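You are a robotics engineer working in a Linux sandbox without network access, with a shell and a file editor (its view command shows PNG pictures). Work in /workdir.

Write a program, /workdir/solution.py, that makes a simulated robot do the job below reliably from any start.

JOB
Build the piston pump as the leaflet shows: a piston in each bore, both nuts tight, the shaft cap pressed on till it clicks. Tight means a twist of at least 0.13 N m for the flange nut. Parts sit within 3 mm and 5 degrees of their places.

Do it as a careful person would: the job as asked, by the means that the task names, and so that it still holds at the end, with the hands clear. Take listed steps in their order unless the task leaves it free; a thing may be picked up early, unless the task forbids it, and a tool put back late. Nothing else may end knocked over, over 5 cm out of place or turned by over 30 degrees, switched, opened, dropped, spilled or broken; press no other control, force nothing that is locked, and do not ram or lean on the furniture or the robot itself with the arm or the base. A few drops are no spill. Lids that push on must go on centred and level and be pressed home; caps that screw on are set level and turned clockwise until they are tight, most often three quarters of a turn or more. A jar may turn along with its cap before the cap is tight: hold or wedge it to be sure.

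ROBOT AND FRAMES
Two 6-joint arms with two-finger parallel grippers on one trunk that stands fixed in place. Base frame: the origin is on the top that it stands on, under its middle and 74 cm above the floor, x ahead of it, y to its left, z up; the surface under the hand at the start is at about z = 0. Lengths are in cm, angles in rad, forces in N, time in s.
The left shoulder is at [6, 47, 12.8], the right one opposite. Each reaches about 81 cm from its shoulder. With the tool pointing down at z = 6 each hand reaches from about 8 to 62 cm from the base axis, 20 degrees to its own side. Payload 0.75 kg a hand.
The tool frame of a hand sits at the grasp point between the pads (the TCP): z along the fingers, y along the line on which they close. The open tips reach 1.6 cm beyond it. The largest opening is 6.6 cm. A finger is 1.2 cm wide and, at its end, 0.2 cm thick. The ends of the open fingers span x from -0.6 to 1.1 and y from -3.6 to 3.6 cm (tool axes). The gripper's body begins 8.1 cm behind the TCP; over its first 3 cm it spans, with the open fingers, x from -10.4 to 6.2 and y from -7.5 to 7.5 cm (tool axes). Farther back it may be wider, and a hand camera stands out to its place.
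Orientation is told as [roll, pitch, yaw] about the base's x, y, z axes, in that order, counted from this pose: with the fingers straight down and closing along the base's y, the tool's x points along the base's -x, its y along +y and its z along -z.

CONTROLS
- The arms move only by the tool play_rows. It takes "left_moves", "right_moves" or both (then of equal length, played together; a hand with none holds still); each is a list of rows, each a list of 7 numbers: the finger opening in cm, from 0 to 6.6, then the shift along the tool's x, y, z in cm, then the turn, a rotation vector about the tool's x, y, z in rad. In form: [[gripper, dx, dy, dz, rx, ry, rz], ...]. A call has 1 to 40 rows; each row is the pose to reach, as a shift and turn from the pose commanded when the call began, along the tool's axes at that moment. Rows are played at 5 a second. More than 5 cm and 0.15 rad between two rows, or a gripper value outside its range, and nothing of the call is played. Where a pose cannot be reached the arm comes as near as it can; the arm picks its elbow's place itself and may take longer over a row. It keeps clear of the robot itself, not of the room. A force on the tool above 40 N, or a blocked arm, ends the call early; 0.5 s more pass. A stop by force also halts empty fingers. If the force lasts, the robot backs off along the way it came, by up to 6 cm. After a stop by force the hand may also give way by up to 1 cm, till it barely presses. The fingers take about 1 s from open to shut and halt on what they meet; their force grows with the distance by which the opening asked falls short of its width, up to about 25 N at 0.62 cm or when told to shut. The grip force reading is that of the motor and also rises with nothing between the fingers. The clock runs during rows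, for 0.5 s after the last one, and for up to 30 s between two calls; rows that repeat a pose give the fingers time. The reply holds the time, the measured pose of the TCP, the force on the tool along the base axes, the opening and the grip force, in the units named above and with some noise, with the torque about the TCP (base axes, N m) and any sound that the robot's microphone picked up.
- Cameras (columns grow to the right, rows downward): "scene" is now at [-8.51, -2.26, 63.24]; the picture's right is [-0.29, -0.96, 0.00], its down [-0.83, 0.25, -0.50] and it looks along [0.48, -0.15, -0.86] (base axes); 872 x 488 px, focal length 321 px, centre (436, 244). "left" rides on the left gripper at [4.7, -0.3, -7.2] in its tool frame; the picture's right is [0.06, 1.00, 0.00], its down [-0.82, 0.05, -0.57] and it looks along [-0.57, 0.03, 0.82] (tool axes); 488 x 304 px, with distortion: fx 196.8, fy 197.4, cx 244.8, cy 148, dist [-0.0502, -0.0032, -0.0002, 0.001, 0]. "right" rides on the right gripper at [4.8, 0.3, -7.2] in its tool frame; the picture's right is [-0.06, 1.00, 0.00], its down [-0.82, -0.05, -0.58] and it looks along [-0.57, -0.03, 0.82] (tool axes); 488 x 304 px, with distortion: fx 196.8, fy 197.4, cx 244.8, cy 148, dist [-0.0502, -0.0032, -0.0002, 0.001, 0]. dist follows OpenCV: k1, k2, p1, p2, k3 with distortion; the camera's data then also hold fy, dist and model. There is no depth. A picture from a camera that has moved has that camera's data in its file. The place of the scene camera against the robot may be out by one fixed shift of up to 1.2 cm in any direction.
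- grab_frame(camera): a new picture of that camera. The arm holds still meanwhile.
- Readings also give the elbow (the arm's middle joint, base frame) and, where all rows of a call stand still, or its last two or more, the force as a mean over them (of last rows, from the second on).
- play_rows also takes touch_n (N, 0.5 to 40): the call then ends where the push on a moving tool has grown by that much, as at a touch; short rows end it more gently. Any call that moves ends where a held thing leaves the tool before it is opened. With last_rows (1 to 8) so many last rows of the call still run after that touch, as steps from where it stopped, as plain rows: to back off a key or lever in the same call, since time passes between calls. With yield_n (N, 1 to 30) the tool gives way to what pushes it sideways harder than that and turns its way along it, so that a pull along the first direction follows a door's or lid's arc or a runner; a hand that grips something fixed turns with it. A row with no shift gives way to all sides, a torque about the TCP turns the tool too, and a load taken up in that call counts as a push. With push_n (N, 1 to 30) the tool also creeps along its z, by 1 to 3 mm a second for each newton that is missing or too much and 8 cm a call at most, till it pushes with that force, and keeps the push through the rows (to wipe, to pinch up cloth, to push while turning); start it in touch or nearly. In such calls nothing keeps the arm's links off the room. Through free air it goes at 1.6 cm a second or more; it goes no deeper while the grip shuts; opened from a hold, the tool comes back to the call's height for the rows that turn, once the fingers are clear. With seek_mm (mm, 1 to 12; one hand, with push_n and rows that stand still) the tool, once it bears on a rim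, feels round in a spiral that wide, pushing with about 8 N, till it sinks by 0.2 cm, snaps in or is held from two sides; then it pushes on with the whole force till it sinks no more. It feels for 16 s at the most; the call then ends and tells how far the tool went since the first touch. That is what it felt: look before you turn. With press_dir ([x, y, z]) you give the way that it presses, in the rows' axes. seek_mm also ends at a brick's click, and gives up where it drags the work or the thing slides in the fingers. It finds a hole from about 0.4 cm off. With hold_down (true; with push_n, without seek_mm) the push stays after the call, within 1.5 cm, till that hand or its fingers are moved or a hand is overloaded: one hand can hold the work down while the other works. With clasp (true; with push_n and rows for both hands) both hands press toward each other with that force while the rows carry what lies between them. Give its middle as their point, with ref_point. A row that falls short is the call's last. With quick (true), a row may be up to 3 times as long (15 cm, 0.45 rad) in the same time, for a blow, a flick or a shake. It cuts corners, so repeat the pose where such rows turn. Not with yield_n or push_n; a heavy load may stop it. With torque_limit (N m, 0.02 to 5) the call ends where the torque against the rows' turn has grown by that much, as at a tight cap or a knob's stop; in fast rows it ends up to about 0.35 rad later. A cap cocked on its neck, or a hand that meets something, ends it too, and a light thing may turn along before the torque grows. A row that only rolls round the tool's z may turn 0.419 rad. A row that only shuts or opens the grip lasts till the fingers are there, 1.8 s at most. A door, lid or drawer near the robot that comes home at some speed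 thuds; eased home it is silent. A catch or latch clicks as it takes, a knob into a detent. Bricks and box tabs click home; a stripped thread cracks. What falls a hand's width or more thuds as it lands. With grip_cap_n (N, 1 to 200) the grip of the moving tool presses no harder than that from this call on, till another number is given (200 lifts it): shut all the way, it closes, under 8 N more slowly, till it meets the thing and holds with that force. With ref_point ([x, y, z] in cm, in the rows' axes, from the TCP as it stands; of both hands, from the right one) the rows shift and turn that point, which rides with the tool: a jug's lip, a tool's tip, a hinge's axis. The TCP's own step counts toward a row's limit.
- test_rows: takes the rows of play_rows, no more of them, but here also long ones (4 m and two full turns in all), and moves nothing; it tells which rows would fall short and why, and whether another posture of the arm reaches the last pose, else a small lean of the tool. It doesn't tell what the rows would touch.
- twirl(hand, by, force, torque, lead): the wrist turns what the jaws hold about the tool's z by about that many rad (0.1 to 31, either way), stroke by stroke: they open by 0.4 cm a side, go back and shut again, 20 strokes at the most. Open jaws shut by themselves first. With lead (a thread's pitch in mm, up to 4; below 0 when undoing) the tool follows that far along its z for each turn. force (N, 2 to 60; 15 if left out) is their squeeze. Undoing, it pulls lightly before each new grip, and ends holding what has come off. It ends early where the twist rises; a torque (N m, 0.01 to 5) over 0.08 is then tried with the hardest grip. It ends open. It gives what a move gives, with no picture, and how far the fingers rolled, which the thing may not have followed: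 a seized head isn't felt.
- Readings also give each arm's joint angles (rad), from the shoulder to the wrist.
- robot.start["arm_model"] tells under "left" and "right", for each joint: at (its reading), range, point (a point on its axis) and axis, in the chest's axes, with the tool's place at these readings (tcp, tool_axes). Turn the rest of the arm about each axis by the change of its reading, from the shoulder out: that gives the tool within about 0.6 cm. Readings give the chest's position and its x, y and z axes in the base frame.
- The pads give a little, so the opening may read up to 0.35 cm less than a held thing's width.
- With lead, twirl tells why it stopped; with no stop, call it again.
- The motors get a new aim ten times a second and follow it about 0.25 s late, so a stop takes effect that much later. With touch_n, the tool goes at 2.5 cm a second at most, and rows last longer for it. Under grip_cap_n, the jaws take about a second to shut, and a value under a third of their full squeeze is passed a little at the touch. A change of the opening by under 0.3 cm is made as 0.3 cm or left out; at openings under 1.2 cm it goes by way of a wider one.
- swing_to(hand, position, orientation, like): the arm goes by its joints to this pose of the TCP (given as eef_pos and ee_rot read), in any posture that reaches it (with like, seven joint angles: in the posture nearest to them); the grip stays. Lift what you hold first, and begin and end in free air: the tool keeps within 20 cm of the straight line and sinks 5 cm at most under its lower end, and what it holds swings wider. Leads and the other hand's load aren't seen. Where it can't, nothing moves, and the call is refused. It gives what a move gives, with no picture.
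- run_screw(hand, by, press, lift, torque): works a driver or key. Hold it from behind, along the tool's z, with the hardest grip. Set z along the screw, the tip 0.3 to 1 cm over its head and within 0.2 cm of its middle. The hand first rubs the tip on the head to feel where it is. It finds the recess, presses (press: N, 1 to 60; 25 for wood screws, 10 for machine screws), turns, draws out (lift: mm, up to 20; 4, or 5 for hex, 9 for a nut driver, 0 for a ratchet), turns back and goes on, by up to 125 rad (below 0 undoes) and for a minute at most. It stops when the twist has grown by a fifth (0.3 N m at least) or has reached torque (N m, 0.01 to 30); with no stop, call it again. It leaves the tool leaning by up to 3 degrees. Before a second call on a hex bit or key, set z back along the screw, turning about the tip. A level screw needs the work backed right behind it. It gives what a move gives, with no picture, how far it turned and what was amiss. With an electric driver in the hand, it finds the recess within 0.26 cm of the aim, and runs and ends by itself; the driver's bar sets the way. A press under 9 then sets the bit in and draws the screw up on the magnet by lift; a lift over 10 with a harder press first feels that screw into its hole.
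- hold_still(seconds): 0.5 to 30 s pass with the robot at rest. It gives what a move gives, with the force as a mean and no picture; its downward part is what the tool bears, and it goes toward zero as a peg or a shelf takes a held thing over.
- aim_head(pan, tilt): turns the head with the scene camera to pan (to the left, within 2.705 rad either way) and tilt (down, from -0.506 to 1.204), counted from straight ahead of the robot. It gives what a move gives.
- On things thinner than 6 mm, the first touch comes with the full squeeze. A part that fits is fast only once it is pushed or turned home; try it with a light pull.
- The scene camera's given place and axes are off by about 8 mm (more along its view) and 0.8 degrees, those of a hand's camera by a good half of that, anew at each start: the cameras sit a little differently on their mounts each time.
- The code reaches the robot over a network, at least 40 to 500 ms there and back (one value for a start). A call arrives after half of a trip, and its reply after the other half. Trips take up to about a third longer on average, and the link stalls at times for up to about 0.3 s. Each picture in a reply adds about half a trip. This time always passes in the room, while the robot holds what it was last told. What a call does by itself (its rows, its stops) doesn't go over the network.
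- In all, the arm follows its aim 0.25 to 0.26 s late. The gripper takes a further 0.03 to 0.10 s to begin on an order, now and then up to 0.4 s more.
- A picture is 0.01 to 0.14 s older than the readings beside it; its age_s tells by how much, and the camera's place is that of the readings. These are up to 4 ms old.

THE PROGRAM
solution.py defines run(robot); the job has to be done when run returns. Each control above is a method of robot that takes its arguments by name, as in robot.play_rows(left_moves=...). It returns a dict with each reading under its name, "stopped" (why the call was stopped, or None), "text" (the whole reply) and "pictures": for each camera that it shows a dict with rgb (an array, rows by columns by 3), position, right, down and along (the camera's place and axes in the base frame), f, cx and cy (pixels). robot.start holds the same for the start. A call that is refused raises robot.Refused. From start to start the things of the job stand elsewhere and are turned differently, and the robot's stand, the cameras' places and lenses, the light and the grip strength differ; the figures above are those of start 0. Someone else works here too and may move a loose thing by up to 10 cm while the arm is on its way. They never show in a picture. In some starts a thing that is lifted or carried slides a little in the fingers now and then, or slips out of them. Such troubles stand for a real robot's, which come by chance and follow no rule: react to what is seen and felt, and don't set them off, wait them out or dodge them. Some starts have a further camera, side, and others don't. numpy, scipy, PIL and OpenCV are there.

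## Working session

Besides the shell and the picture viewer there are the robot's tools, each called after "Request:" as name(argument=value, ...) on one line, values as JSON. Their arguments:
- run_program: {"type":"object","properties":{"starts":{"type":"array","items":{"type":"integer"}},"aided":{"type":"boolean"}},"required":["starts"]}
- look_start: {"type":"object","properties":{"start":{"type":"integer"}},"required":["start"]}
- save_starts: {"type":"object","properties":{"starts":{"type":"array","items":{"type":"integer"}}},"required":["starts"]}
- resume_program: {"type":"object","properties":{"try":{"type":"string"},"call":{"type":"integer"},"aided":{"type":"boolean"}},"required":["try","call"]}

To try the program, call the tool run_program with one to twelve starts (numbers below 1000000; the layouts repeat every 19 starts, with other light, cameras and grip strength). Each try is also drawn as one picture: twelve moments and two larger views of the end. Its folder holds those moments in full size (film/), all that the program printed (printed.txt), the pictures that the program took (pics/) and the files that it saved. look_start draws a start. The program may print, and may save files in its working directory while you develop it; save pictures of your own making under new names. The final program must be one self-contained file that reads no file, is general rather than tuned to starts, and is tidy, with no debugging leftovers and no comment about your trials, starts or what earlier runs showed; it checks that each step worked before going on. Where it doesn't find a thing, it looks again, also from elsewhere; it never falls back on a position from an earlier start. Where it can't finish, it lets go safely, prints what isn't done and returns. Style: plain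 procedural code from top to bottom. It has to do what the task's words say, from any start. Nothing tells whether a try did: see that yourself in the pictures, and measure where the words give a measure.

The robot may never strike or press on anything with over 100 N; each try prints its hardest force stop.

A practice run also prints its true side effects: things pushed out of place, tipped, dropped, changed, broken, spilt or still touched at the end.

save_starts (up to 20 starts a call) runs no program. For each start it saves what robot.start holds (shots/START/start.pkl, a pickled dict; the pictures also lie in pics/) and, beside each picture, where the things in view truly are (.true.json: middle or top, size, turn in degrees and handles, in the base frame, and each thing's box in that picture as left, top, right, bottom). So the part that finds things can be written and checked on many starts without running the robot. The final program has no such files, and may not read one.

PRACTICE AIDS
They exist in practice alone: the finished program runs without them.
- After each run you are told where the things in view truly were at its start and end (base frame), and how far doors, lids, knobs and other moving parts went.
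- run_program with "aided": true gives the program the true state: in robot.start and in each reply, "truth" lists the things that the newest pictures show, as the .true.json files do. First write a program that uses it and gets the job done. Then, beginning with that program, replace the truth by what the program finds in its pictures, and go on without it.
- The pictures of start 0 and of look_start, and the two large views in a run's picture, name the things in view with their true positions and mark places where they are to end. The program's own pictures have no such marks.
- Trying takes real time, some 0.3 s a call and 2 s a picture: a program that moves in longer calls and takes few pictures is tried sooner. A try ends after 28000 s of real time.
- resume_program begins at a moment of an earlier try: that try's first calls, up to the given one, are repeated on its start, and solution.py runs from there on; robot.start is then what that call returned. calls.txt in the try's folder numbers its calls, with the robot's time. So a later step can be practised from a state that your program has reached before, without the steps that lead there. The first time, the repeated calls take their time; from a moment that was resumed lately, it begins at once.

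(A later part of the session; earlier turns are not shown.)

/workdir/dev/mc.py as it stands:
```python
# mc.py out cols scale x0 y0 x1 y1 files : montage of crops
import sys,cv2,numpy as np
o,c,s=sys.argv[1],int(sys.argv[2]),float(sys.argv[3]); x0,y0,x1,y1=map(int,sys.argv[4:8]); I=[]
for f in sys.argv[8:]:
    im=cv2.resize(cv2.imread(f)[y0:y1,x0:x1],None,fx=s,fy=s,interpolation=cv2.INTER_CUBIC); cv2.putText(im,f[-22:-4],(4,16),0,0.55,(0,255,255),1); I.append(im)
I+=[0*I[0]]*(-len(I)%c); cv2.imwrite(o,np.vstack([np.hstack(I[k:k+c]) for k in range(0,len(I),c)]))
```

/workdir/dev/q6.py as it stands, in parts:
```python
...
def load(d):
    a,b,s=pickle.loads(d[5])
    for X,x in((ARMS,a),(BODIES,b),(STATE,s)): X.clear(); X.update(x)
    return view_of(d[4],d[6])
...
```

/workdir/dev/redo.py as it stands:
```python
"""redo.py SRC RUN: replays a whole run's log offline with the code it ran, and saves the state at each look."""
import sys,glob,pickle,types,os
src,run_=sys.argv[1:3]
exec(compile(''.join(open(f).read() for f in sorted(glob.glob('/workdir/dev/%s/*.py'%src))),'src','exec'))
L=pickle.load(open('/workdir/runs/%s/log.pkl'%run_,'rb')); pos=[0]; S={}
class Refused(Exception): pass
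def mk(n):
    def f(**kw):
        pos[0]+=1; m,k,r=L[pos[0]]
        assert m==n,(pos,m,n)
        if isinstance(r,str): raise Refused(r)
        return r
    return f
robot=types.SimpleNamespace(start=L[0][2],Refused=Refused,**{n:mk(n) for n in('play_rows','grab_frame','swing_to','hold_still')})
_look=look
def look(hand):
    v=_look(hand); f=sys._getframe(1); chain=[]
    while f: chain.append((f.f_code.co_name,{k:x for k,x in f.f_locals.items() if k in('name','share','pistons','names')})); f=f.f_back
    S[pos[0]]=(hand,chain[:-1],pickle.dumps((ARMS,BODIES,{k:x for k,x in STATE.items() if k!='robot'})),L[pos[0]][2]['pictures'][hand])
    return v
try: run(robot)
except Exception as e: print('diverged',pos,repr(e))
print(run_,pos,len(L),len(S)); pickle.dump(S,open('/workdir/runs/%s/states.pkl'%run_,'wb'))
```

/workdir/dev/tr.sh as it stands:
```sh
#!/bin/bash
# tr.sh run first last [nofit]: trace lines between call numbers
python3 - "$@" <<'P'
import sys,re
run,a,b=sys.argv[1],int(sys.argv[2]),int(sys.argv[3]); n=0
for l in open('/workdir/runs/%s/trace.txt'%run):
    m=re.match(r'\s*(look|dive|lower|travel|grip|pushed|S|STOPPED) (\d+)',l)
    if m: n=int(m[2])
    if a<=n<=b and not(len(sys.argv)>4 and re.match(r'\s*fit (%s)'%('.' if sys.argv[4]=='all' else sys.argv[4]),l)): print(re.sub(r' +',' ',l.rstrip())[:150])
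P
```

Request:
run_program(starts=[76,81,87,91,92,97,98,102,103,107,108,109])

```text
start 76: the program ran to its end; ended at 1331 s after 837 calls; force stops 0; side effects: none; picture: runs/074_start76/film.png
truly, at the start (base frame, cm): valve plate middle [43.1, 32.2, 2.7], turned -99.0 degrees; cylinder barrel middle [9.4, -13.6, 2.5], turned -91.0 degrees; guide collar middle [19.4, -20.8, 1.9], turned -91.0 degrees; retainer plate middle [41.8, 23.8, 2.6], turned -99.0 degrees; drive shaft middle [19.2, -31.8, 6.6], turned -91.0 degrees; thrust plate middle [40.5, 15.4, 2.7], turned -99.0 degrees; shaft bearing middle [19.1, -26.3, 1.8], turned -91.0 degrees; pump housing middle [31.3, -31.8, 4.9], turned -99.0 degrees; flange nut middle [14.6, -20.7, 1.9], turned -91.0 degrees; flange nut middle [14.5, -25.7, 1.9], turned -91.0 degrees; shaft cap middle [14.2, -30.6, 2.2], turned -91.0 degrees; plate holder middle [41.8, 23.8, 1.4], turned -99.0 degrees; shaft holder middle [17.1, -26.2, 2.0], turned -91.0 degrees; piston holder middle [5.9, 20.4, 1.5], turned -106.0 degrees
truly, at the end (base frame, cm): valve plate middle [23.5, 0.0, 4.3], turned -90.0 degrees; cylinder barrel middle [23.5, 0.0, 7.1], turned -89.0 degrees; guide collar middle [23.6, 0.0, 9.3], turned -89.0 degrees; retainer plate middle [23.5, 0.0, 9.8], turned -140.0 degrees; drive shaft middle [23.5, 0.0, 11.0], turned -76.0 degrees; thrust plate middle [23.5, 0.0, 10.7], turned 159.0 degrees; shaft bearing middle [23.5, 0.0, 11.6], turned -82.0 degrees; pump housing middle [23.6, 0.0, 8.9], turned -90.0 degrees; flange nut middle [23.5, -6.8, 5.9], turned -72.0 degrees; flange nut middle [23.5, 6.8, 5.9], turned -103.0 degrees; shaft cap middle [23.5, 0.0, 15.8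], turned -99.0 degrees; shaft holder middle [17.1, -26.2, 2.0], turned -92.0 degrees; plate holder middle [41.7, 23.9, 1.4], turned -98.0 degrees
834 TEXT heard: snap
837 END OK

start 81: the program ran to its end; ended at 825 s after 421 calls; force stops 1, the hardest at 40 N; side effects: none; picture: runs/074_start81/film.png
truly, at the start (base frame, cm): valve plate middle [42.3, 31.3, 2.7], turned -79.0 degrees; cylinder barrel middle [15.0, -2.3, 2.5], turned -94.0 degrees; guide collar middle [25.2, -16.8, 1.9], turned -129.0 degrees; retainer plate middle [43.8, 22.9, 2.6], turned -79.0 degrees; piston middle [9.1, 29.5, 3.6], turned -102.0 degrees; piston middle [8.2, 25.6, 3.6], turned -102.0 degrees; piston middle [7.3, 21.7, 3.6], turned -102.0 degrees; piston middle [6.5, 17.8, 3.6], turned -102.0 degrees; piston middle [12.5, 26.7, 3.6], turned -102.0 degrees; drive shaft middle [18.2, -25.4, 6.6], turned -129.0 degrees; thrust plate middle [45.4, 14.6, 2.7], turned -79.0 degrees; shaft bearing middle [21.5, -21.0, 1.8], turned -129.0 degrees; pump housing middle [44.4, -18.8, 4.9], turned -110.0 degrees; flange nut middle [21.4, -13.8, 1.9], turned -129.0 degrees; flange nut middle [18.3, -17.7, 1.9], turned -129.0 degrees; shaft cap middle [15.0, -21.4, 2.2], turned -129.0 degrees
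truly, at the end (base frame, cm): valve plate middle [28.5, 5.0, 4.3], turned -90.0 degrees; cylinder barrel middle [38.4, 11.6, 2.9], turned -47.0 degrees; guide collar middle [40.0, 13.1, 2.8], turned -47.0 degrees; retainer plate middle [40.5, 13.4, 2.9], turned -47.0 degrees; piston middle [39.3, 12.1, 0.8], turned -47.0 degrees; piston middle [39.2, 14.3, 1.4], turned -48.0 degrees; piston middle [7.3, 21.7, 3.6], turned -102.0 degrees; piston middle [38.4, 13.1, 4.6], turned -46.0 degrees; piston middle [12.5, 26.7, 3.6], turned -102.0 degrees; piston middle [40.5, 10.8, 3.6], turned -47.0 degrees; drive shaft middle [18.2, -25.4, 6.6], turned -129.0 degrees; thrust plate middle [46.1, 14.8, 2.7], turned -79.0 degrees; shaft bearing middle [21.5, -21.0, 1.8], turned -129.0 degrees; pump housing middle [44.4, -18.8, 4.9], turned -110.0 degrees; flange nut middle [21.4, -13.8, 1.9], turned -129.0 degrees; flange nut middle [18.3, -17.7, 1.9], turned -129.0 degrees
Stopped, because the piston 2 was not found. Not done: piston in bore 2, piston in bore 5, piston in bore 7, piston in bore 3, shaft, thrust plate, bearing, housing, nuts, cap
270 STOPPED 270 stopped in row 13 (left hand): the force on the tool passed its limit at 40 N (the reading
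275 MISHAP piston 2 ['press_in', 'press', 'check_seats'] 
420 FAIL piston in bore 2 Stuck('the piston 2 was not found') [('fit_pistons', 2117), ('press_in', 2101), ('install', 2026), ('find', 1638)]
421 END OK

start 87: the program ran to its end; ended at 1653 s after 843 calls; force stops 0; side effects: none; picture: runs/074_start87/film.png
truly, at the start (base frame, cm): valve plate middle [47.9, 23.3, 2.7], turned -100.0 degrees; cylinder barrel middle [13.6, -22.4, 2.5], turned -87.0 degrees; guide collar middle [28.6, -26.1, 1.9], turned -100.0 degrees; retainer plate middle [46.4, 15.0, 2.6], turned -100.0 degrees; piston middle [22.8, 23.3, 3.6], turned -53.0 degrees; piston middle [25.2, 20.1, 3.6], turned -53.0 degrees; piston middle [27.6, 16.9, 3.6], turned -53.0 degrees; piston middle [30.0, 13.7, 3.6], turned -53.0 degrees; piston middle [27.2, 24.1, 3.6], turned -53.0 degrees; piston middle [29.6, 20.9, 3.6], turned -53.0 degrees; piston middle [32.0, 17.7, 3.6], turned -53.0 degrees; drive shaft middle [26.7, -36.9, 6.6], turned -100.0 degrees; thrust plate middle [44.9, 6.6, 2.7], turned -100.0 degrees; shaft bearing middle [27.4, -31.5, 1.8], turned -100.0 degrees; pump housing middle [41.1, -31.3, 4.9], turned -62.0 degrees; flange nut middle [23.9, -25.3, 1.9], turned -100.0 degrees
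truly, at the end (base frame, cm): valve plate middle [28.5, -5.0, 4.3], turned -90.0 degrees; cylinder barrel middle [28.5, -5.0, 7.1], turned -91.0 degrees; retainer plate middle [28.5, -5.0, 9.8], turned -141.0 degrees; piston middle [29.4, -3.1, 8.1], turned -66.0 degrees; drive shaft middle [28.5, -5.0, 11.0], turned -63.0 degrees; thrust plate middle [28.5, -5.0, 10.7], turned -100.0 degrees; pump housing middle [28.5, -5.0, 8.9], turned -90.0 degrees; flange nut middle [28.5, -11.8, 5.9], turned -70.0 degrees; flange nut middle [28.5, 1.8, 5.9], turned -99.0 degrees; shaft cap middle [28.5, -5.0, 15.8], turned -51.0 degrees; shaft holder middle [25.5, -31.1, 2.0], turned -100.0 degrees
840 TEXT heard: snap
843 END OK

start 91: the program ran to its end; ended at 1677 s after 1035 calls; force stops 0; side effects: none; picture: runs/074_start91/film.png
truly, at the start (base frame, cm): valve plate middle [41.5, 29.1, 2.7], turned -97.0 degrees; cylinder barrel middle [13.6, -21.4, 2.5], turned -77.0 degrees; guide collar middle [25.6, -31.2, 1.9], turned -92.0 degrees; retainer plate middle [40.5, 20.6, 2.6], turned -97.0 degrees; piston middle [17.7, 19.1, 3.6], turned -128.0 degrees; piston middle [15.2, 15.9, 3.6], turned -128.0 degrees; piston middle [12.8, 12.8, 3.6], turned -128.0 degrees; piston middle [10.3, 9.6, 3.6], turned -128.0 degrees; piston middle [19.6, 15.1, 3.6], turned -128.0 degrees; piston middle [17.2, 11.9, 3.6], turned -128.0 degrees; piston middle [14.7, 8.7, 3.6], turned -128.0 degrees; drive shaft middle [25.2, -42.2, 6.6], turned -92.0 degrees; thrust plate middle [39.5, 12.2, 2.7], turned -97.0 degrees; shaft bearing middle [25.2, -36.7, 1.8], turned -92.0 degrees; pump housing middle [43.9, -19.7, 4.9], turned -58.0 degrees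; flange nut middle [20.8, -31.0, 1.9], turned -92.0 degrees
truly, at the end (base frame, cm): valve plate middle [28.5, -5.0, 4.3], turned -90.0 degrees; cylinder barrel middle [28.5, -5.0, 7.1], turned -91.0 degrees; guide collar middle [28.5, -4.9, 9.3], turned -67.0 degrees; retainer plate middle [28.5, -5.0, 9.8], turned -143.0 degrees; piston middle [30.5, -4.5, 8.1], turned -128.0 degrees; piston middle [29.4, -3.1, 8.1], turned -118.0 degrees; piston middle [27.6, -3.0, 8.1], turned 175.0 degrees; piston middle [26.4, -4.5, 8.1], turned 153.0 degrees; piston middle [26.8, -6.3, 8.1], turned -114.0 degrees; piston middle [28.4, -7.1, 8.1], turned -142.0 degrees; piston middle [30.1, -6.3, 8.1], turned -153.0 degrees; drive shaft middle [28.5, -5.0, 11.0], turned -39.0 degrees; thrust plate middle [28.5, -5.0, 10.7], turned -117.0 degrees; shaft bearing middle [28.5, -4.9, 11.6], turned -64.0 degrees; pump housing middle [28.5, -5.0, 8.9], turned -90.0 degrees; flange nut middle [28.5, -11.8, 5.9], turned -72.0 degrees
226 FOUND piston 4 None [25.19 15.67  0.58 -0.95  1.3   0.99]
271 MISHAP piston 4 ['carry', 'take', 'check_place'] [16.97 18.82  1.21]
279 FOUND piston 4 None [34.36 27.59  0.56 -0.83  1.33  0.9 ]
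284 MISHAP piston 4 [] [34.36 27.59  0.56]
292 FOUND piston 4 None [33.01 27.38  0.58 -0.98  1.29  1.02]
1032 TEXT heard: snap
1035 END OK

start 92: the program ran to its end; ended at 1385 s after 887 calls; force stops 0; side effects: none; picture: runs/074_start92/film.png
truly, at the start (base frame, cm): valve plate middle [46.2, 30.4, 2.7], turned -89.0 degrees; cylinder barrel middle [12.7, -20.5, 2.5], turned -77.0 degrees; guide collar middle [26.3, -24.1, 1.9], turned -80.0 degrees; retainer plate middle [46.4, 21.9, 2.6], turned -89.0 degrees; piston middle [14.2, 14.9, 3.6], turned -89.0 degrees; piston middle [14.3, 10.9, 3.6], turned -89.0 degrees; piston middle [14.3, 6.9, 3.6], turned -89.0 degrees; piston middle [14.4, 2.9, 3.6], turned -89.0 degrees; piston middle [18.2, 13.0, 3.6], turned -89.0 degrees; piston middle [18.3, 9.0, 3.6], turned -89.0 degrees; piston middle [18.3, 5.0, 3.6], turned -89.0 degrees; drive shaft middle [28.2, -35.0, 6.6], turned -80.0 degrees; thrust plate middle [46.6, 13.4, 2.7], turned -89.0 degrees; shaft bearing middle [27.0, -29.6, 1.8], turned -80.0 degrees; pump housing middle [42.6, -32.0, 4.9], turned -107.0 degrees; flange nut middle [21.5, -25.0, 1.9], turned -80.0 degrees
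truly, at the end (base frame, cm): valve plate middle [28.5, -5.0, 4.3], turned -90.0 degrees; cylinder barrel middle [28.5, -5.0, 7.1], turned -90.0 degrees; guide collar middle [28.5, -5.0, 9.3], turned -58.0 degrees; piston middle [30.5, -4.5, 8.1], turned -83.0 degrees; piston middle [29.4, -3.1, 8.1], turned -73.0 degrees; piston middle [26.4, -4.5, 8.1], turned -107.0 degrees; piston middle [26.9, -6.3, 8.1], turned -70.0 degrees; piston middle [30.1, -6.3, 8.0], turned -118.0 degrees; drive shaft middle [28.5, -5.0, 11.0], turned -43.0 degrees; thrust plate middle [28.5, -5.0, 10.7], turned -104.0 degrees; shaft bearing middle [28.5, -4.9, 11.6], turned -59.0 degrees; pump housing middle [28.5, -4.9, 8.9], turned -90.0 degrees; flange nut middle [28.5, -11.8, 5.9], turned -76.0 degrees; flange nut middle [28.5, 1.8, 5.9], turned 22.0 degrees; shaft cap middle [28.5, -4.9, 15.8], turned -48.0 degrees; shaft holder middle [25.0, -29.9, 2.0], turned -80.0 degrees
541 FOUND nut 1 shaft rack [ 22.47 -25.71   1.19  -0.     0.    -1.41]
543 MISHAP nut 1 ['carry', 'take', 'check_place'] [ 22.49 -25.72   1.19]
551 FOUND nut 1 None [ 27.18 -28.12   1.16  -0.01  -0.     0.51]
699 MISHAP nut 2 ['install', 'carry', 'take'] [ 23.45 -30.7    1.18]
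707 FOUND nut 2 None [ 23.55 -30.6    1.13   0.    -0.     0.94]
884 TEXT heard: snap
887 END OK

start 97: the program ran to its end; ended at 3713 s after 1648 calls; force stops 0; side effects: none; picture: runs/074_start97/film.png
truly, at the start (base frame, cm): valve plate middle [40.4, 26.6, 2.7], turned -100.0 degrees; cylinder barrel middle [13.5, -6.5, 2.5], turned -120.0 degrees; guide collar middle [19.6, -23.1, 1.9], turned -95.0 degrees; retainer plate middle [38.8, 18.2, 2.6], turned -100.0 degrees; piston middle [14.3, 18.4, 3.6], turned -60.0 degrees; piston middle [16.8, 22.1, 3.6], turned -60.0 degrees; drive shaft middle [18.5, -34.0, 6.6], turned -95.0 degrees; thrust plate middle [37.3, 9.9, 2.7], turned -100.0 degrees; shaft bearing middle [18.9, -28.5, 1.8], turned -95.0 degrees; pump housing middle [37.6, -24.1, 4.9], turned -86.0 degrees; flange nut middle [14.8, -22.6, 1.9], turned -95.0 degrees; flange nut middle [14.3, -27.6, 1.9], turned -95.0 degrees; shaft cap middle [13.7, -32.5, 2.2], turned -95.0 degrees; plate holder middle [38.8, 18.2, 1.4], turned -100.0 degrees; piston holder middle [13.0, 24.6, 1.5], turned -60.0 degrees; shaft holder middle [16.9, -28.3, 2.0], turned -95.0 degrees
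truly, at the end (base frame, cm): valve plate middle [23.5, 0.0, 4.3], turned -95.0 degrees; cylinder barrel middle [23.5, 0.0, 7.1], turned -133.0 degrees; guide collar middle [23.6, 0.1, 9.3], turned -79.0 degrees; retainer plate middle [23.5, 0.1, 9.8], turned -132.0 degrees; piston middle [21.4, 0.2, 8.1], turned -49.0 degrees; piston middle [25.3, -1.0, 8.1], turned -120.0 degrees; drive shaft middle [23.5, 0.0, 11.0], turned -74.0 degrees; thrust plate middle [23.5, 0.0, 10.7], turned -111.0 degrees; shaft bearing middle [23.6, 0.0, 11.6], turned -75.0 degrees; pump housing middle [23.6, 0.0, 8.9], turned -90.0 degrees; flange nut middle [23.5, -6.8, 5.9], turned -85.0 degrees; flange nut middle [23.5, 6.8, 5.9], turned -105.0 degrees; shaft cap middle [23.6, 0.0, 15.8], turned -95.0 degrees; shaft holder middle [16.8, -28.4, 2.0], turned -96.0 degrees
1089 FOUND thrust plate None [34.61 -6.54 -0.01 -0.   -0.   -0.  ]
1111 MISHAP thrust plate ['carry', 'put', 'insert'] [22.95  0.53 17.51]
1126 FOUND thrust plate None [38.31 -2.26 -0.02 -0.   -0.01 -0.  ]
1207 MISHAP thrust plate ['carry', 'put', 'insert'] [23.15 -0.56 17.16]
1222 FOUND thrust plate None [36.18 -8.87 -0.03 -0.   -0.01 -0.  ]
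1645 TEXT heard: snap
1648 END OK

start 98: the program ran to its end; ended at 1893 s after 1022 calls; force stops 0; side effects: none; picture: runs/074_start98/film.png
truly, at the start (base frame, cm): valve plate middle [41.5, 23.5, 2.7], turned -90.0 degrees; cylinder barrel middle [22.5, -19.0, 2.5], turned -109.0 degrees; guide collar middle [22.3, -32.8, 1.9], turned -62.0 degrees; retainer plate middle [41.6, 15.0, 2.6], turned -90.0 degrees; piston middle [15.8, 27.2, 3.6], turned -115.0 degrees; piston middle [14.2, 23.6, 3.6], turned -115.0 degrees; piston middle [12.5, 20.0, 3.6], turned -115.0 degrees; piston middle [10.8, 16.3, 3.6], turned -115.0 degrees; piston middle [18.6, 23.7, 3.6], turned -115.0 degrees; piston middle [17.0, 20.1, 3.6], turned -115.0 degrees; piston middle [15.3, 16.5, 3.6], turned -115.0 degrees; drive shaft middle [27.4, -42.5, 6.6], turned -62.0 degrees; thrust plate middle [41.6, 6.5, 2.7], turned -90.0 degrees; shaft bearing middle [24.7, -37.7, 1.8], turned -62.0 degrees; pump housing middle [41.8, -31.8, 4.9], turned -98.0 degrees; flange nut middle [18.1, -35.0, 1.9], turned -62.0 degrees
truly, at the end (base frame, cm): drive shaft middle [28.5, -5.0, 11.0], turned -9.0 degrees; pump housing middle [28.5, -5.0, 8.9], turned -90.0 degrees; flange nut middle [28.5, -11.8, 5.9], turned -9.0 degrees; flange nut middle [28.5, 1.8, 5.9], turned -37.0 degrees; shaft cap middle [28.5, -5.0, 15.8], turned -7.0 degrees; shaft holder middle [22.9, -38.7, 2.0], turned -62.0 degrees
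32 FOUND shaft rack None [ 23.18 -38.48   0.     0.     0.    -1.09]
532 MISHAP thrust plate ['carry', 'put', 'insert'] [28.85 -4.77 17.58]
547 FOUND thrust plate None [28.85 12.07 -0.03 -0.   -0.    0.08]
642 TEXT right hand out of reach, approached as far as the arm can: row 1 (row 1: the arm can't take that pos
1019 TEXT heard: snap
1022 END OK

start 102: the program ran to its end; ended at 1643 s after 765 calls; force stops 0; side effects: none; picture: runs/074_start102/film.png
truly, at the start (base frame, cm): valve plate middle [37.0, 20.9, 2.7], turned -61.0 degrees; cylinder barrel middle [25.8, -19.5, 2.5], turned -121.0 degrees; guide collar middle [15.0, -21.7, 1.9], turned -119.0 degrees; retainer plate middle [41.2, 13.5, 2.6], turned -61.0 degrees; drive shaft middle [9.7, -31.3, 6.6], turned -119.0 degrees; thrust plate middle [45.4, 6.1, 2.7], turned -61.0 degrees; shaft bearing middle [12.2, -26.4, 1.8], turned -119.0 degrees; pump housing middle [40.2, -23.3, 4.9], turned -84.0 degrees; flange nut middle [10.8, -19.4, 1.9], turned -119.0 degrees; flange nut middle [8.4, -23.8, 1.9], turned -119.0 degrees; shaft cap middle [5.8, -28.0, 2.2], turned -119.0 degrees; plate holder middle [41.2, 13.5, 1.4], turned -61.0 degrees; piston holder middle [9.2, 18.3, 1.5], turned -91.0 degrees; shaft holder middle [10.4, -25.5, 2.0], turned -119.0 degrees; leaflet middle [66.3, -1.1, 13.3], turned -85.0 degrees
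truly, at the end (base frame, cm): valve plate middle [28.5, -5.0, 4.3], turned -90.0 degrees; cylinder barrel middle [28.5, -5.1, 7.1], turned -88.0 degrees; guide collar middle [28.5, -5.0, 9.3], turned -126.0 degrees; retainer plate middle [28.5, -5.1, 9.8], turned -88.0 degrees; piston middle [26.9, -6.4, 8.1], turned -115.0 degrees; piston middle [28.6, -7.1, 8.1], turned -78.0 degrees; piston middle [30.2, -6.3, 8.1], turned -71.0 degrees; drive shaft middle [29.0, -5.0, 15.1], turned -75.0 degrees; thrust plate middle [28.1, -5.1, 10.8], turned -71.0 degrees; shaft bearing middle [29.9, -4.8, 19.8], turned -82.0 degrees; pump housing middle [40.2, -23.3, 4.9], turned -84.0 degrees; flange nut middle [8.4, -23.8, 1.9], turned -119.0 degrees; shaft cap middle [5.8, -28.1, 2.2], turned -119.0 degrees
Stopped, because the bearing could not be brought to its place. Not done: bearing, housing, nuts, cap
732 MISHAP bearing ['stand_up', 'bring_out', 'take'] [44.27 62.56  3.64]
740 FOUND bearing None [46.09 63.05  3.22  1.51  1.55 -0.95]
747 MISHAP bearing ['stand_up', 'bring_out', 'take'] [46.09 63.05  3.22]
755 FOUND bearing None [36.   60.19  1.75  1.5   1.49 -0.97]
762 MISHAP bearing ['stand_up', 'bring_out', 'take'] [36.   60.18  1.75]
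764 FAIL bearing Stuck('the bearing could not be brought to its place') [('press_in', 2101), ('install', 2037)]
765 END OK

start 103: the program ran to its end; ended at 1512 s after 889 calls; force stops 0; side effects: none; picture: runs/074_start103/film.png
truly, at the start (base frame, cm): valve plate middle [44.0, 32.8, 2.7], turned -96.0 degrees; cylinder barrel middle [18.5, -1.9, 2.5], turned -83.0 degrees; guide collar middle [16.6, -22.9, 1.9], turned -91.0 degrees; retainer plate middle [43.1, 24.4, 2.6], turned -96.0 degrees; thrust plate middle [42.3, 15.9, 2.7], turned -96.0 degrees; shaft bearing middle [16.3, -28.4, 1.8], turned -91.0 degrees; pump housing middle [45.5, -20.4, 4.9], turned -99.0 degrees; flange nut middle [11.7, -27.9, 1.9], turned -91.0 degrees; shaft cap middle [11.4, -32.9, 2.2], turned -91.0 degrees; shaft holder middle [14.3, -28.4, 2.0], turned -91.0 degrees; plate holder middle [43.1, 24.4, 1.4], turned -96.0 degrees; piston holder middle [10.1, 25.5, 1.5], turned -90.0 degrees
truly, at the end (base frame, cm): valve plate middle [28.5, 5.0, 4.3], turned -90.0 degrees; cylinder barrel middle [28.5, 5.0, 7.1], turned -90.0 degrees; retainer plate middle [28.5, 5.0, 9.8], turned -140.0 degrees; drive shaft middle [28.6, 5.0, 11.0], turned 170.0 degrees; thrust plate middle [28.6, 5.0, 10.7], turned -107.0 degrees; shaft bearing middle [28.6, 5.0, 11.6], turned -7.0 degrees; pump housing middle [28.6, 5.1, 8.9], turned -90.0 degrees; flange nut middle [28.5, -1.8, 5.9], turned -68.0 degrees; flange nut middle [28.5, 11.8, 5.9], turned -70.0 degrees; shaft cap middle [28.6, 5.0, 15.8], turned 32.0 degrees; plate holder middle [43.1, 24.4, 1.4], turned -96.0 degrees; shaft holder middle [14.3, -28.4, 2.0], turned -91.0 degrees
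678 FOUND nut 2 shaft rack [ 11.45 -28.11   1.2   -0.    -0.    -1.58]
680 MISHAP nut 2 ['carry', 'take', 'check_place'] [ 11.48 -28.1    1.19]
688 FOUND nut 2 None [ 16.73 -34.81   5.03   2.78  -0.08  -1.4 ]
693 MISHAP nut 2 [] [ 16.73 -34.81   5.03]
703 FOUND nut 2 None [ 13.86 -22.71   1.15   0.01  -0.01   0.49]
886 TEXT heard: snap
889 END OK

start 107: the program ran to its end; ended at 1387 s after 859 calls; force stops 0; side effects: none; picture: runs/074_start107/film.png
truly, at the start (base frame, cm): valve plate middle [46.2, 25.2, 2.7], turned -83.0 degrees; cylinder barrel middle [18.4, -13.2, 2.5], turned -128.0 degrees; guide collar middle [26.2, -30.5, 1.9], turned -128.0 degrees; retainer plate middle [47.2, 16.8, 2.6], turned -83.0 degrees; piston middle [17.6, 13.4, 3.6], turned -75.0 degrees; piston middle [18.8, 24.1, 3.6], turned -75.0 degrees; piston middle [19.8, 20.2, 3.6], turned -75.0 degrees; piston middle [20.9, 16.4, 3.6], turned -75.0 degrees; drive shaft middle [19.4, -39.2, 6.6], turned -128.0 degrees; thrust plate middle [48.2, 8.3, 2.7], turned -83.0 degrees; shaft bearing middle [22.6, -34.8, 1.8], turned -128.0 degrees; pump housing middle [38.9, -30.3, 4.9], turned -83.0 degrees; flange nut middle [22.4, -27.6, 1.9], turned -128.0 degrees; flange nut middle [19.3, -31.5, 1.9], turned -128.0 degrees; shaft cap middle [16.0, -35.3, 2.2], turned -128.0 degrees; plate holder middle [47.2, 16.8, 1.4], turned -83.0 degrees
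truly, at the end (base frame, cm): valve plate middle [28.5, -5.0, 4.3], turned -91.0 degrees; cylinder barrel middle [28.5, -5.0, 7.1], turned -142.0 degrees; retainer plate middle [28.4, -5.0, 9.8], turned -90.0 degrees; drive shaft middle [28.5, -5.0, 11.0], turned -97.0 degrees; thrust plate middle [28.5, -4.9, 10.7], turned -109.0 degrees; shaft bearing middle [28.5, -5.0, 11.6], turned -99.0 degrees; pump housing middle [28.4, -5.0, 8.9], turned -90.0 degrees; flange nut middle [28.5, -11.8, 5.9], turned -87.0 degrees; flange nut middle [28.5, 1.8, 5.9], turned -94.0 degrees; shaft cap middle [28.5, -4.9, 15.8], turned -118.0 degrees; shaft holder middle [21.0, -33.5, 2.0], turned -128.0 degrees
32 FOUND shaft rack None [ 21.55 -33.36  -0.    -0.    -0.    -2.23]
856 TEXT heard: snap
859 END OK

start 108: the program ran to its end; ended at 1552 s after 868 calls; force stops 0; side effects: none; picture: runs/074_start108/film.png
truly, at the start (base frame, cm): valve plate middle [42.3, 18.6, 2.7], turned -78.0 degrees; cylinder barrel middle [15.8, -10.1, 2.5], turned -100.0 degrees; guide collar middle [15.9, -22.4, 1.9], turned -86.0 degrees; retainer plate middle [44.2, 10.3, 2.6], turned -78.0 degrees; piston middle [26.8, 22.2, 3.6], turned -104.0 degrees; piston middle [25.9, 18.3, 3.6], turned -104.0 degrees; piston middle [24.9, 14.4, 3.6], turned -104.0 degrees; piston middle [24.0, 10.5, 3.6], turned -104.0 degrees; piston middle [30.3, 19.3, 3.6], turned -104.0 degrees; piston middle [29.3, 15.4, 3.6], turned -104.0 degrees; piston middle [28.4, 11.5, 3.6], turned -104.0 degrees; drive shaft middle [16.6, -33.4, 6.6], turned -86.0 degrees; thrust plate middle [46.0, 2.0, 2.7], turned -78.0 degrees; shaft bearing middle [16.0, -27.9, 1.8], turned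 -86.0 degrees; pump housing middle [39.6, -19.1, 4.9], turned -78.0 degrees; flange nut middle [11.1, -22.7, 1.9], turned -86.0 degrees
truly, at the end (base frame, cm): drive shaft middle [28.5, -5.0, 11.0], turned -74.0 degrees; pump housing middle [28.4, -5.0, 8.9], turned -90.0 degrees; flange nut middle [28.5, -11.8, 5.9], turned -73.0 degrees; flange nut middle [28.5, 1.8, 5.9], turned -97.0 degrees; shaft cap middle [28.5, -5.0, 15.8], turned -43.0 degrees; shaft holder middle [14.0, -28.1, 2.0], turned -87.0 degrees
32 FOUND shaft rack None [ 13.62 -28.35   0.    -0.    -0.    -1.52]
514 STOPPED 514 stopped in row 4 (right hand): the held thing left the tool; the commanded pose is now the
514 MISHAP housing ['travel', 'follow', 'send'] [ 38.85 -20.09  11.69]
523 FOUND housing None [ 39.31 -19.21   0.03  -0.    -0.     1.79]
865 TEXT heard: snap
868 END OK

start 109: the program ran to its end; ended at 1465 s after 899 calls; force stops 0; side effects: none; picture: runs/074_start109/film.png
truly, at the start (base frame, cm): valve plate middle [39.0, 23.7, 2.7], turned -66.0 degrees; cylinder barrel middle [21.6, -19.7, 2.5], turned -105.0 degrees; guide collar middle [19.9, -35.0, 1.9], turned -56.0 degrees; retainer plate middle [42.4, 16.0, 2.6], turned -66.0 degrees; piston middle [14.4, 24.0, 3.6], turned -123.0 degrees; piston middle [12.2, 20.7, 3.6], turned -123.0 degrees; piston middle [10.0, 17.3, 3.6], turned -123.0 degrees; piston middle [7.8, 14.0, 3.6], turned -123.0 degrees; piston middle [16.6, 20.2, 3.6], turned -123.0 degrees; piston middle [14.4, 16.8, 3.6], turned -123.0 degrees; piston middle [12.3, 13.5, 3.6], turned -123.0 degrees; drive shaft middle [26.1, -44.1, 6.6], turned -56.0 degrees; thrust plate middle [45.9, 8.2, 2.7],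 turned -66.0 degrees; shaft bearing middle [22.8, -39.6, 1.8], turned -56.0 degrees; pump housing middle [37.4, -26.1, 4.9], turned -81.0 degrees; flange nut middle [16.0, -37.6, 1.9], turned -56.0 degrees
truly, at the end (base frame, cm): valve plate middle [28.5, -5.0, 4.3], turned -89.0 degrees; cylinder barrel middle [28.5, -5.0, 7.1], turned -90.0 degrees; guide collar middle [28.5, -5.0, 9.3], turned -22.0 degrees; retainer plate middle [28.5, -5.0, 9.8], turned -90.0 degrees; piston middle [30.6, -4.5, 8.1], turned -116.0 degrees; piston middle [29.4, -3.1, 8.1], turned -120.0 degrees; piston middle [27.6, -3.1, 8.1], turned -168.0 degrees; piston middle [26.5, -4.5, 8.0], turned -95.0 degrees; piston middle [26.9, -6.3, 8.0], turned -109.0 degrees; piston middle [28.5, -7.1, 8.1], turned -102.0 degrees; piston middle [30.2, -6.3, 8.1], turned -139.0 degrees; drive shaft middle [28.5, -5.0, 11.0], turned -3.0 degrees; thrust plate middle [28.5, -5.0, 10.7], turned -79.0 degrees; pump housing middle [28.6, -5.0, 8.9], turned -90.0 degrees; flange nut middle [28.5, -11.8, 5.9], turned -159.0 degrees; flange nut middle [28.5, 1.8, 5.9], turned 7.0 degrees
32 FOUND shaft rack None [ 22.63 -40.89   0.01   0.     0.    -0.96]
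896 TEXT heard: snap
899 END OK
```

```bash
cd /workdir/dev && (echo 074_start81 074_start102 074_start97 074_start98 | xargs -P2 -n1 python3 redo.py src_v14 > /tmp/redo.log 2>&1 &) ; ./tr.sh 074_start81 232 277 'left|right|ev|LOSE|rack|piston rack'
```

```text
 lower 232 [28.33 3.12 12.21] lag [ 4.1 -0.9 10. ] [2.3, -6.8, 16.3]
 pushed 232 left 0.06 [ 1.4 -0.1 0.6]
 slide 233 [28.42 3.14 17.59]
 look 234 left
 fit base 0.75/0.33 [ 0.01 0.02 -0.01 0. 0. -0. ]
 fit retainer 0.76/0.73 [-0.02 0.01 0.02 -0. 0. 0. ]
 fit piston 6 0.71/0.56 [ 0. 0.06 -0.05 0. 0.01 -0. ]
 onseat piston 6 True [ 0. 0.05 -0.03 0. 0.01 0. ]
 pressed 0.05863327909906779
== checkpoint s5 call 234 t 405.5 cpu 24
STEP 6 piston in bore 2
TAKE piston 2 left tilt 0.00 [ 7.43 25.95 1.21]
 travel 235 left [ 7.47 25.59 14.13] miss [-0.08 -0.02 0.04] t 409.8
 look 236 left
 fit piston 2 0.56/0.68 [ 0.03 0.02 -0.05 -0. 0. 0. ]
 fit piston 2 0.54/0.68 [ 0.1 0.05 -0.05 0. -0.01 0. ]
 dive 237 [-0.8 1.2 0.1] rot [-2. 0. 1.] n 3 trim [ 0. -2. 3. 1. -4. -4.]
 look 238 left
 fit piston 2 0.72/0.72 [ 0.01 0.01 -0.06 0. 0. 0. ]
 fit piston 2 0.74/0.72 [ 0.01 0.01 -0.06 0. 0. 0. ]
 dive 239 [-0.8 -0.1 -1.4] rot [-2. -2. 1.] n 4 trim [-1. -3. 2. 2. -3. -5.]
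 grip 240 0 -> width 1.16 force 33.1
 slide 241 [ 7.57 25.61 9.78]
 look 242 left
 fit piston 2 0.48/0.80 [ 0.11 -0. -0.01 -0.01 -0.01 -0. ]
 fit piston 2 0.48/0.80 [ 0.11 0. -0.03 -0.01 -0.01 -0. ]
 fit piston 2 0.49/0.80 [ 0.12 0.01 -0.06 -0.01 -0. -0. ]
 hold True [-0.15 -0.04 -4.67 -0.01 -0.01 -0.3 ]
PUT piston 2 barrel [ 1.31 1.64 1.1 0. 0. -1.5 ]
 travel 243 left [29.1 7.49 17.68] miss [ 0.12 -0.17 -0.12] t 423.4
 look 244 left
 fit base 0.72/0.40 [-0.03 0.01 -0.07 -0. -0. 0. ]
 fit retainer 0.86/0.45 [ 0.07 -0.02 0.06 -0. 0. -0. ]
 fit barrel 0.29/0.10 [ 0.06 -0.16 -0. 0. 0. -0.02]
 fit piston 2 0.48/0.78 [ 0. -0. 0. -0. 0. 0.]
 fit piston 2 0.49/0.78 [ 0.01 -0. -0.01 -0.01 0. 0. ]
 fit piston 2 0.49/0.78 [ 0.01 -0.01 -0.03 -0.01 0. 0.02]
 hold True [-0.15 -0.04 -4.67 -0.01 -0.01 -0.3 ]
 dive 245 [-0.4 -0.5 -0.2] rot [-0. -1. -1.] n 3 trim [-0. 3. -4. -0. 3. 0.]
 look 246 left
 fit base 0.75/0.36 [ 0.02 0.01 -0. 0. -0. -0. ]
 fit retainer 0.83/0.34 [ 0.02 -0.01 0.03 0. -0. 0. ]
 fit barrel 0.52/0.12 [ 0.02 0. 0. -0. -0. -0. ]
 fit piston 2 0.51/0.79 [-0. -0.01 0. -0. 0. 0. ]
 fit piston 2 0.52/0.79 [-0.01 -0.02 0.01 -0.01 0. -0. ]
 fit piston 2 0.52/0.79 [-0.27 -0.17 0.1 -0.03 0.05 -0. ]
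 hold True [-0.15 -0.04 -4.67 -0.01 -0. -0.3 ]
 dive 247 [0.2 0.2 0.2] rot [ 2. -0. 2.] n 4 trim [-1. 3. -4. 0. 4. -0.]
 dive 248 [0.6 0.2 2.4] rot [5. 4. 4.] n 4 trim [-1. 3. -4. 0. 4. -0.]
 lower 249 [29.13 7.38 14.07] lag [0.9 0.1 5.5] [-0.4, -0.9, 9.0]
 lower 250 [29.13 7.36 13.51] lag [1.8 0.1 5.7] [0.5, -0.8, 8.5]
 lower 251 [29.09 7.38 12.83] lag [ 2.4 -0. 4.7] [0.2, -0.6, 7.4]
 lower 252 [29.05 7.43 12.27] lag [ 2.5 -0.3 5.8] [1.2, -1.4, 8.1]
 lower 253 [29.03 7.44 11.8 ] lag [ 2.7 -0.5 4.1] [-1.1, -0.1, 6.7]
 pushed 253 left -0.38 [ 0.4 -0.3 -3.8]
 look 254 left
 fit piston 2 0.52/0.52 [ 0.06 0.01 -0.01 -0. -0.01 0. ]
 fit piston 2 0.52/0.52 [ 0.07 0. -0.02 -0. -0.01 -0. ]
 fit piston 2 0.53/0.52 [ 0.17 -0.16 -0.06 -0.04 -0.03 -0. ]
 hold True [-0.09 -0.06 -4.68 -0.02 -0.02 -0.3 ]
 grip 255 3.0 -> width 2.9 force 0.1
 slide 256 [29.69 7.8 14.82]
 rests piston 2 [ 0. 0. 1.8 0. -0. 0. ]
PRESS ['piston 2']
 travel 257 left [29.28 7.31 17.34] miss [0.14 0.04 0.1 ] t 445.5
 look 258 left
 fit base 0.50/0.47 [-0.01 -0.02 -0.05 -0. 0. 0. ]
 fit retainer 0.13/0.54 [-0.03 -0.05 -0.01 0. -0. -0. ]
 fit barrel 0.35/0.10 [ 0.02 0.02 -0.01 -0. 0. -0. ]
 fit piston 2 0.57/0.56 [ 0.26 0.2 0.05 -0.05 0.05 -0.02]
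 fit piston 2 0.54/0.55 [ 0.23 0.31 -0.51 -0.04 0.03 0. ]
 fit piston 2 0.25/0.69 [ 0.08 0.36 -0.23 -0.06 0.02 -0.11]
 fit piston 2 0.15/0.66 [ 0.02 0.01 0.02 0.01 -0.01 -0.03]
 fit piston 2 0.41/0.69 [-0.2 0.15 0.03 -0.2 -0.05 -0.25]
 onseat piston 2 True [ 0.18 0.18 0.03 -0.05 0.05 -0. ]
 dive 259 [ 0.2 -1.7 -1. ] rot [ 1. -1. -1.] n 3 trim [-0. 2. -4. 0. 3. -1.]
 look 260 left
 fit base 0.55/0.45 [-0. -0.01 -0.02 -0. -0. -0. ]
 fit retainer 0.14/0.40 [-0.05 -0.07 -0. 0. -0. -0.05]
 fit barrel 0.40/0.09 [-0.01 -0.01 0. 0. 0. -0. ]
 dive 261 [ 0.3 -0.6 0.3] rot [ 4. -1. 2.] n 4 trim [-0. 3. -4. 1. 4. -2.]
 lower 262 [29.56 7.6 13.48] lag [-0.5 0.6 -1.9] [-1.7, 2.5, -0.3]
 lower 263 [29.55 7.44 13.02] lag [0.6 0.1 3.4] [1.1, -2.1, 10.1]
 lower 264 [29.81 7.33 13.01] lag [3.9 1.7 9.8] [4.0, -2.6, 16.2]
 lower 265 [29.98 7.3 12.99] lag [ 5.2 2.9 14.4] [4.1, -1.3, 19.2]
 lower 266 [30.06 7.25 12.95] lag [ 6.3 3.4 18.9] [4.9, -2.6, 25.7]
 lower 267 [30.08 7.24 12.95] lag [ 6.6 3.6 23.8] [4.5, -2.0, 31.1]
 lower 268 [30.38 7.13 12.93] lag [ 9.4 5.6 30.3] [6.5, -1.0, 34.7]
 lower 269 [30.71 7.02 12.9 ] lag [12.4 7.9 36.6] [7.4, -0.4, 37.6]
!! STOPPED 270 stopped in row 13 (left hand): the force on the tool passed its limit at 40 N (the reading
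 lower 270 [31.11 6.95 12.88] lag [15.3 11. 41.8] [1.8, -2.5, 5.6]
 pushed 270 left 0.71 [15.2 10.8 7.1]
 slide 271 [30.97 6.89 18.35]
 look 272 left
 fit base 0.70/0.42 [0.05 0.01 0. 0. 0. 0. ]
 fit retainer 0.10/0.65 [-0.08 -0.03 -0.02 0. -0. -0.06]
 fit barrel 0.76/0.05 [-0.03 0. 0. 0. 0. -0. ]
 fit piston 2 0.22/0.61 [-0.11 -0.03 0.02 0.01 -0.02 0.01]
 fit piston 2 0.22/0.59 [-0.19 0.09 -0.42 -0. -0.02 0.04]
 fit piston 2 0.13/0.67 [-0.23 0.19 -0.91 -0.02 -0.02 0.06]
 fit piston 2 0.19/0.75 [-0.32 0.13 0.33 -0. -0.02 0.1 ]
 fit piston 2 0.17/0.82 [-0.13 0.06 0.19 -0.16 -0.23 0.02]
 onseat piston 2 True [ 0. 0. -0. 0. 0. -0.]
 pressed 0.7136091711074073
PRESS ['piston 2']
 travel 274 left [29.32 7.34 15.54] miss [ 0.05 0.05 -0.12] t 477.2
 look 275 left
 fit base 0.72/0.46 [-0.04 -0.03 -0.01 -0. -0. -0. ]
 fit retainer 0.10/0.49 [ 0.05 0.01 0.01 -0. 0. -0.14]
 fit barrel 0.75/0.10 [-0.02 -0.01 0. -0. -0. 0. ]
 fit piston 2 0.13/0.54 [ 0.3 -0.1 0.03 0. 0.04 -0.07]
 fit piston 2 0.15/0.47 [ 0.17 0.05 -0.26 -0.01 0.03 -0.02]
 fit piston 2 0.10/0.57 [ 0.02 -0.05 0.32 0.01 0.02 -0.01]
 fit piston 2 0.10/0.60 [-0.09 -0.01 -0.01 0.01 0. 0.02]
 fit piston 2 0.15/0.58 [-0.08 0.04 0. 0.07 -0.12 -0.05]
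 onseat piston 2 False
!! MISHAP piston 2 ['press_in', 'press', 'check_seats']
== checkpoint mishap275 call 275 t 477.2 cpu 28
 grip 276 1.5 -> width 1.52 force 0.1
 slide 277 [29.1 7.25 19.92]
 LOOK AT [29.08 7.56 10.41] 8.3 0
```

```bash
cd /workdir/dev; cat /tmp/redo.log; R=/workdir/runs/074_start81; ls $R/o2[4-9]*.jpg | tr '\n' ' '; python3 mc.py /tmp/a.jpg 3 0.85 290 60 810 500 $R/o246.jpg $R/o254.jpg $R/o258.jpg $R/o260.jpg $R/o272.jpg $R/o275.jpg
```

```text
Stopped, because the piston 2 was not found. Not done: piston in bore 2, piston in bore 5, piston in bore 7, piston in bore 3, shaft, thrust plate, bearing, housing, nuts, cap
074_start81 [421] 422 153
074_start97 [1648] 1649 370
Stopped, because the bearing could not be brought to its place. Not done: bearing, housing, nuts, cap
074_start102 [765] 766 236
074_start98 [1022] 1023 200
/workdir/runs/074_start81/o242.jpg /workdir/runs/074_start81/o244.jpg /workdir/runs/074_start81/o246.jpg /workdir/runs/074_start81/o254.jpg /workdir/runs/074_start81/o258.jpg /workdir/runs/074_start81/o260.jpg /workdir/runs/074_start81/o272.jpg /workdir/runs/074_start81/o275.jpg /workdir/runs/074_start81/o279.jpg /workdir/runs/074_start81/o281.jpg /workdir/runs/074_start81/o283.jpg /workdir/runs/074_start81/o285.jpg /workdir/runs/074_start81/o287.jpg /workdir/runs/074_start81/o289.jpg /workdir/runs/074_start81/o291.jpg /workdir/runs/074_start81/o293.jpg /workdir/runs/074_start81/o295.jpg /workdir/runs/074_start81/o297.jpg /workdir/runs/074_start81/o299.jpg 
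```

View /tmp/a.jpg

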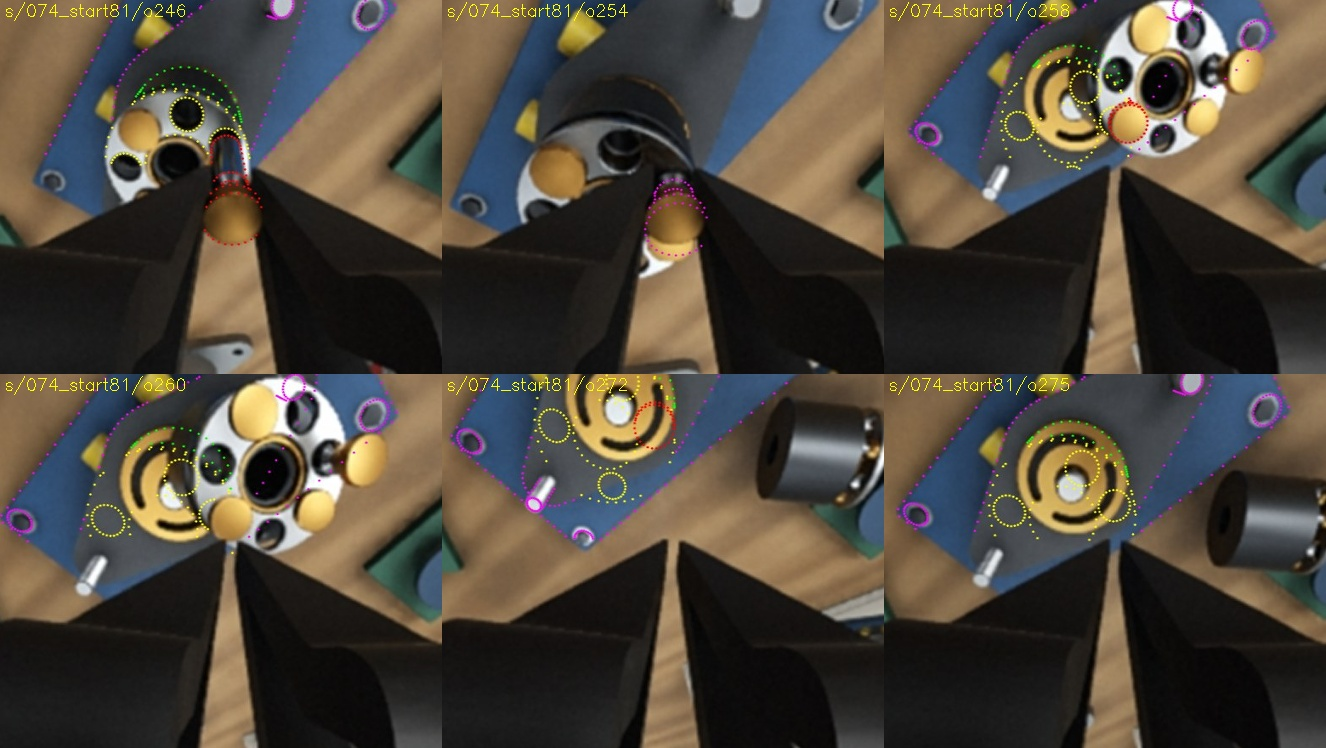

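```bash
cd /workdir/dev && python3 - <<'E'
import pickle,numpy as np
L=pickle.load(open('/workdir/runs/074_start81/log.pkl','rb'))
for i in range(251,259):
    n,kw,r=L[i]
    if n=='play_rows': print(i,len(kw['left_moves']),np.round(kw['left_moves'][-1],2),r['left_eef_pos'],r['left_ee_rot'],r['left_force'],r['left_wrist_torque'],r['left_width'],r['left_grasp_force'],r['t'], r['text'][-80:].replace('\n',' ') if 'heard' in r['text'] else '')
E
grep -h "pushed" -B0 /workdir/runs/07[24]_*/trace.txt | wc -l
python3 - <<'E'
import re,glob,numpy as np
# final height error of the piston pushes
V=[]
for f in glob.glob('/workdir/runs/07[24]_*/trace.txt')+glob.glob('/workdir/runs/06[67]_*/trace.txt'):
    on=False
    for l in open(f):
        if l.startswith('PUT'): on=bool(re.match(r'PUT piston \d barrel',l)); left=None; w=None
        if on and 'pushed' in l: left=float(l.split('left')[1].split()[0])
        if on and l.strip().startswith('grip'): w=float(l.split('width')[1].split()[0])
        if on and l.strip().startswith('rests') and left is not None: V.append((left,w,f.split('/')[-2])); on=False
V.sort(); print(len(V)); print(V[:25]); print(np.percentile([v[0] for v in V],[5,25,50,75,95])); print(sorted(V,key=lambda v:v[1])[:12])
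E
```

```text
251 5 [ 0.    0.09  0.04  0.58 -0.    0.   -0.  ] [29.15, 6.85, 12.84] [-0.057, -0.013, -0.958] [0.2, -0.6, 7.4] [0.09, -0.02, -0.04] 1.16 33.1 436.1 
252 5 [ 0.    0.08 -0.02  0.68  0.    0.   -0.01] [29.11, 6.9, 12.28] [-0.059, -0.012, -0.946] [1.2, -1.4, 8.1] [0.18, 0.05, -0.04] 1.16 32.9 437.9 
253 4 [ 0.    0.02  0.2   0.29 -0.01 -0.    0.01] [29.1, 6.91, 11.81] [-0.056, -0.012, -0.955] [-1.1, -0.1, 6.7] [-0.05, 0.01, -0.02] 1.16 32.3 439.5 
255 2 [ 3.  0. -0.  0. -0.  0.  0.] [29.72, 7.31, 11.77] [-0.047, -0.011, -0.948] [2.7, 3.4, 8.1] [-0.12, -0.07, -0.02] 2.9 0.1 441.5 
256 5 [ 3.   -0.24  0.28 -5.72 -0.   -0.05  0.01] [29.74, 7.25, 14.81] [-0.047, -0.007, -0.956] [-0.4, 0.6, -3.4] [-0.18, -0.08, 0.03] 2.94 0.2 443.3 
257 4 [ 0.3  -0.33 -0.93 -0.71  0.02  0.05 -0.19] [29.18, 6.71, 17.27] [-0.073, 0.014, -0.775] [-3.1, 5.7, -3.2] [-0.03, -0.08, -0.04] 0.3 0.1 445.5 
1141
224
[(-0.55, 2.97, '074_start76'), (-0.44, 2.98, '066_start57'), (-0.43, 3.01, '074_start76'), (-0.43, 3.02, '066_start54'), (-0.43, 3.02, '074_start109'), (-0.41, 2.96, '072_start100'), (-0.38, 2.9, '074_start81'), (-0.38, 3.0, '074_start109'), (-0.37, 2.92, '072_start101'), (-0.37, 2.98, '066_start71'), (-0.36, 2.98, '066_start61'), (-0.34, 3.0, '072_start99'), (-0.33, 2.99, '067_start79'), (-0.32, 2.92, '066_start39'), (-0.32, 2.96, '074_start87'), (-0.32, 3.04, '072_start105'), (-0.31, 2.94, '074_start87'), (-0.31, 2.97, '066_start46'), (-0.3, 2.99, '066_start56'), (-0.29, 2.94, '074_start98'), (-0.29, 2.96, '066_start57'), (-0.29, 3.04, '072_start110'), (-0.27, 2.94, '067_start85'), (-0.27, 2.99, '066_start43'), (-0.27, 3.0, '067_start84')]
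[-0.3385 -0.2025 -0.1    -0.04    0.02  ]
[(-0.38, 2.9, '074_start81'), (-0.2, 2.91, '067_start83'), (-0.15, 2.91, '066_start68'), (-0.02, 2.91, '072_start112'), (-0.37, 2.92, '072_start101'), (-0.32, 2.92, '066_start39'), (-0.23, 2.92, '066_start54'), (-0.06, 2.92, '066_start43'), (0.02, 2.92, '067_start89'), (0.05, 2.92, '074_start97'), (-0.24, 2.93, '074_start109'), (-0.06, 2.93, '067_start89')]
```

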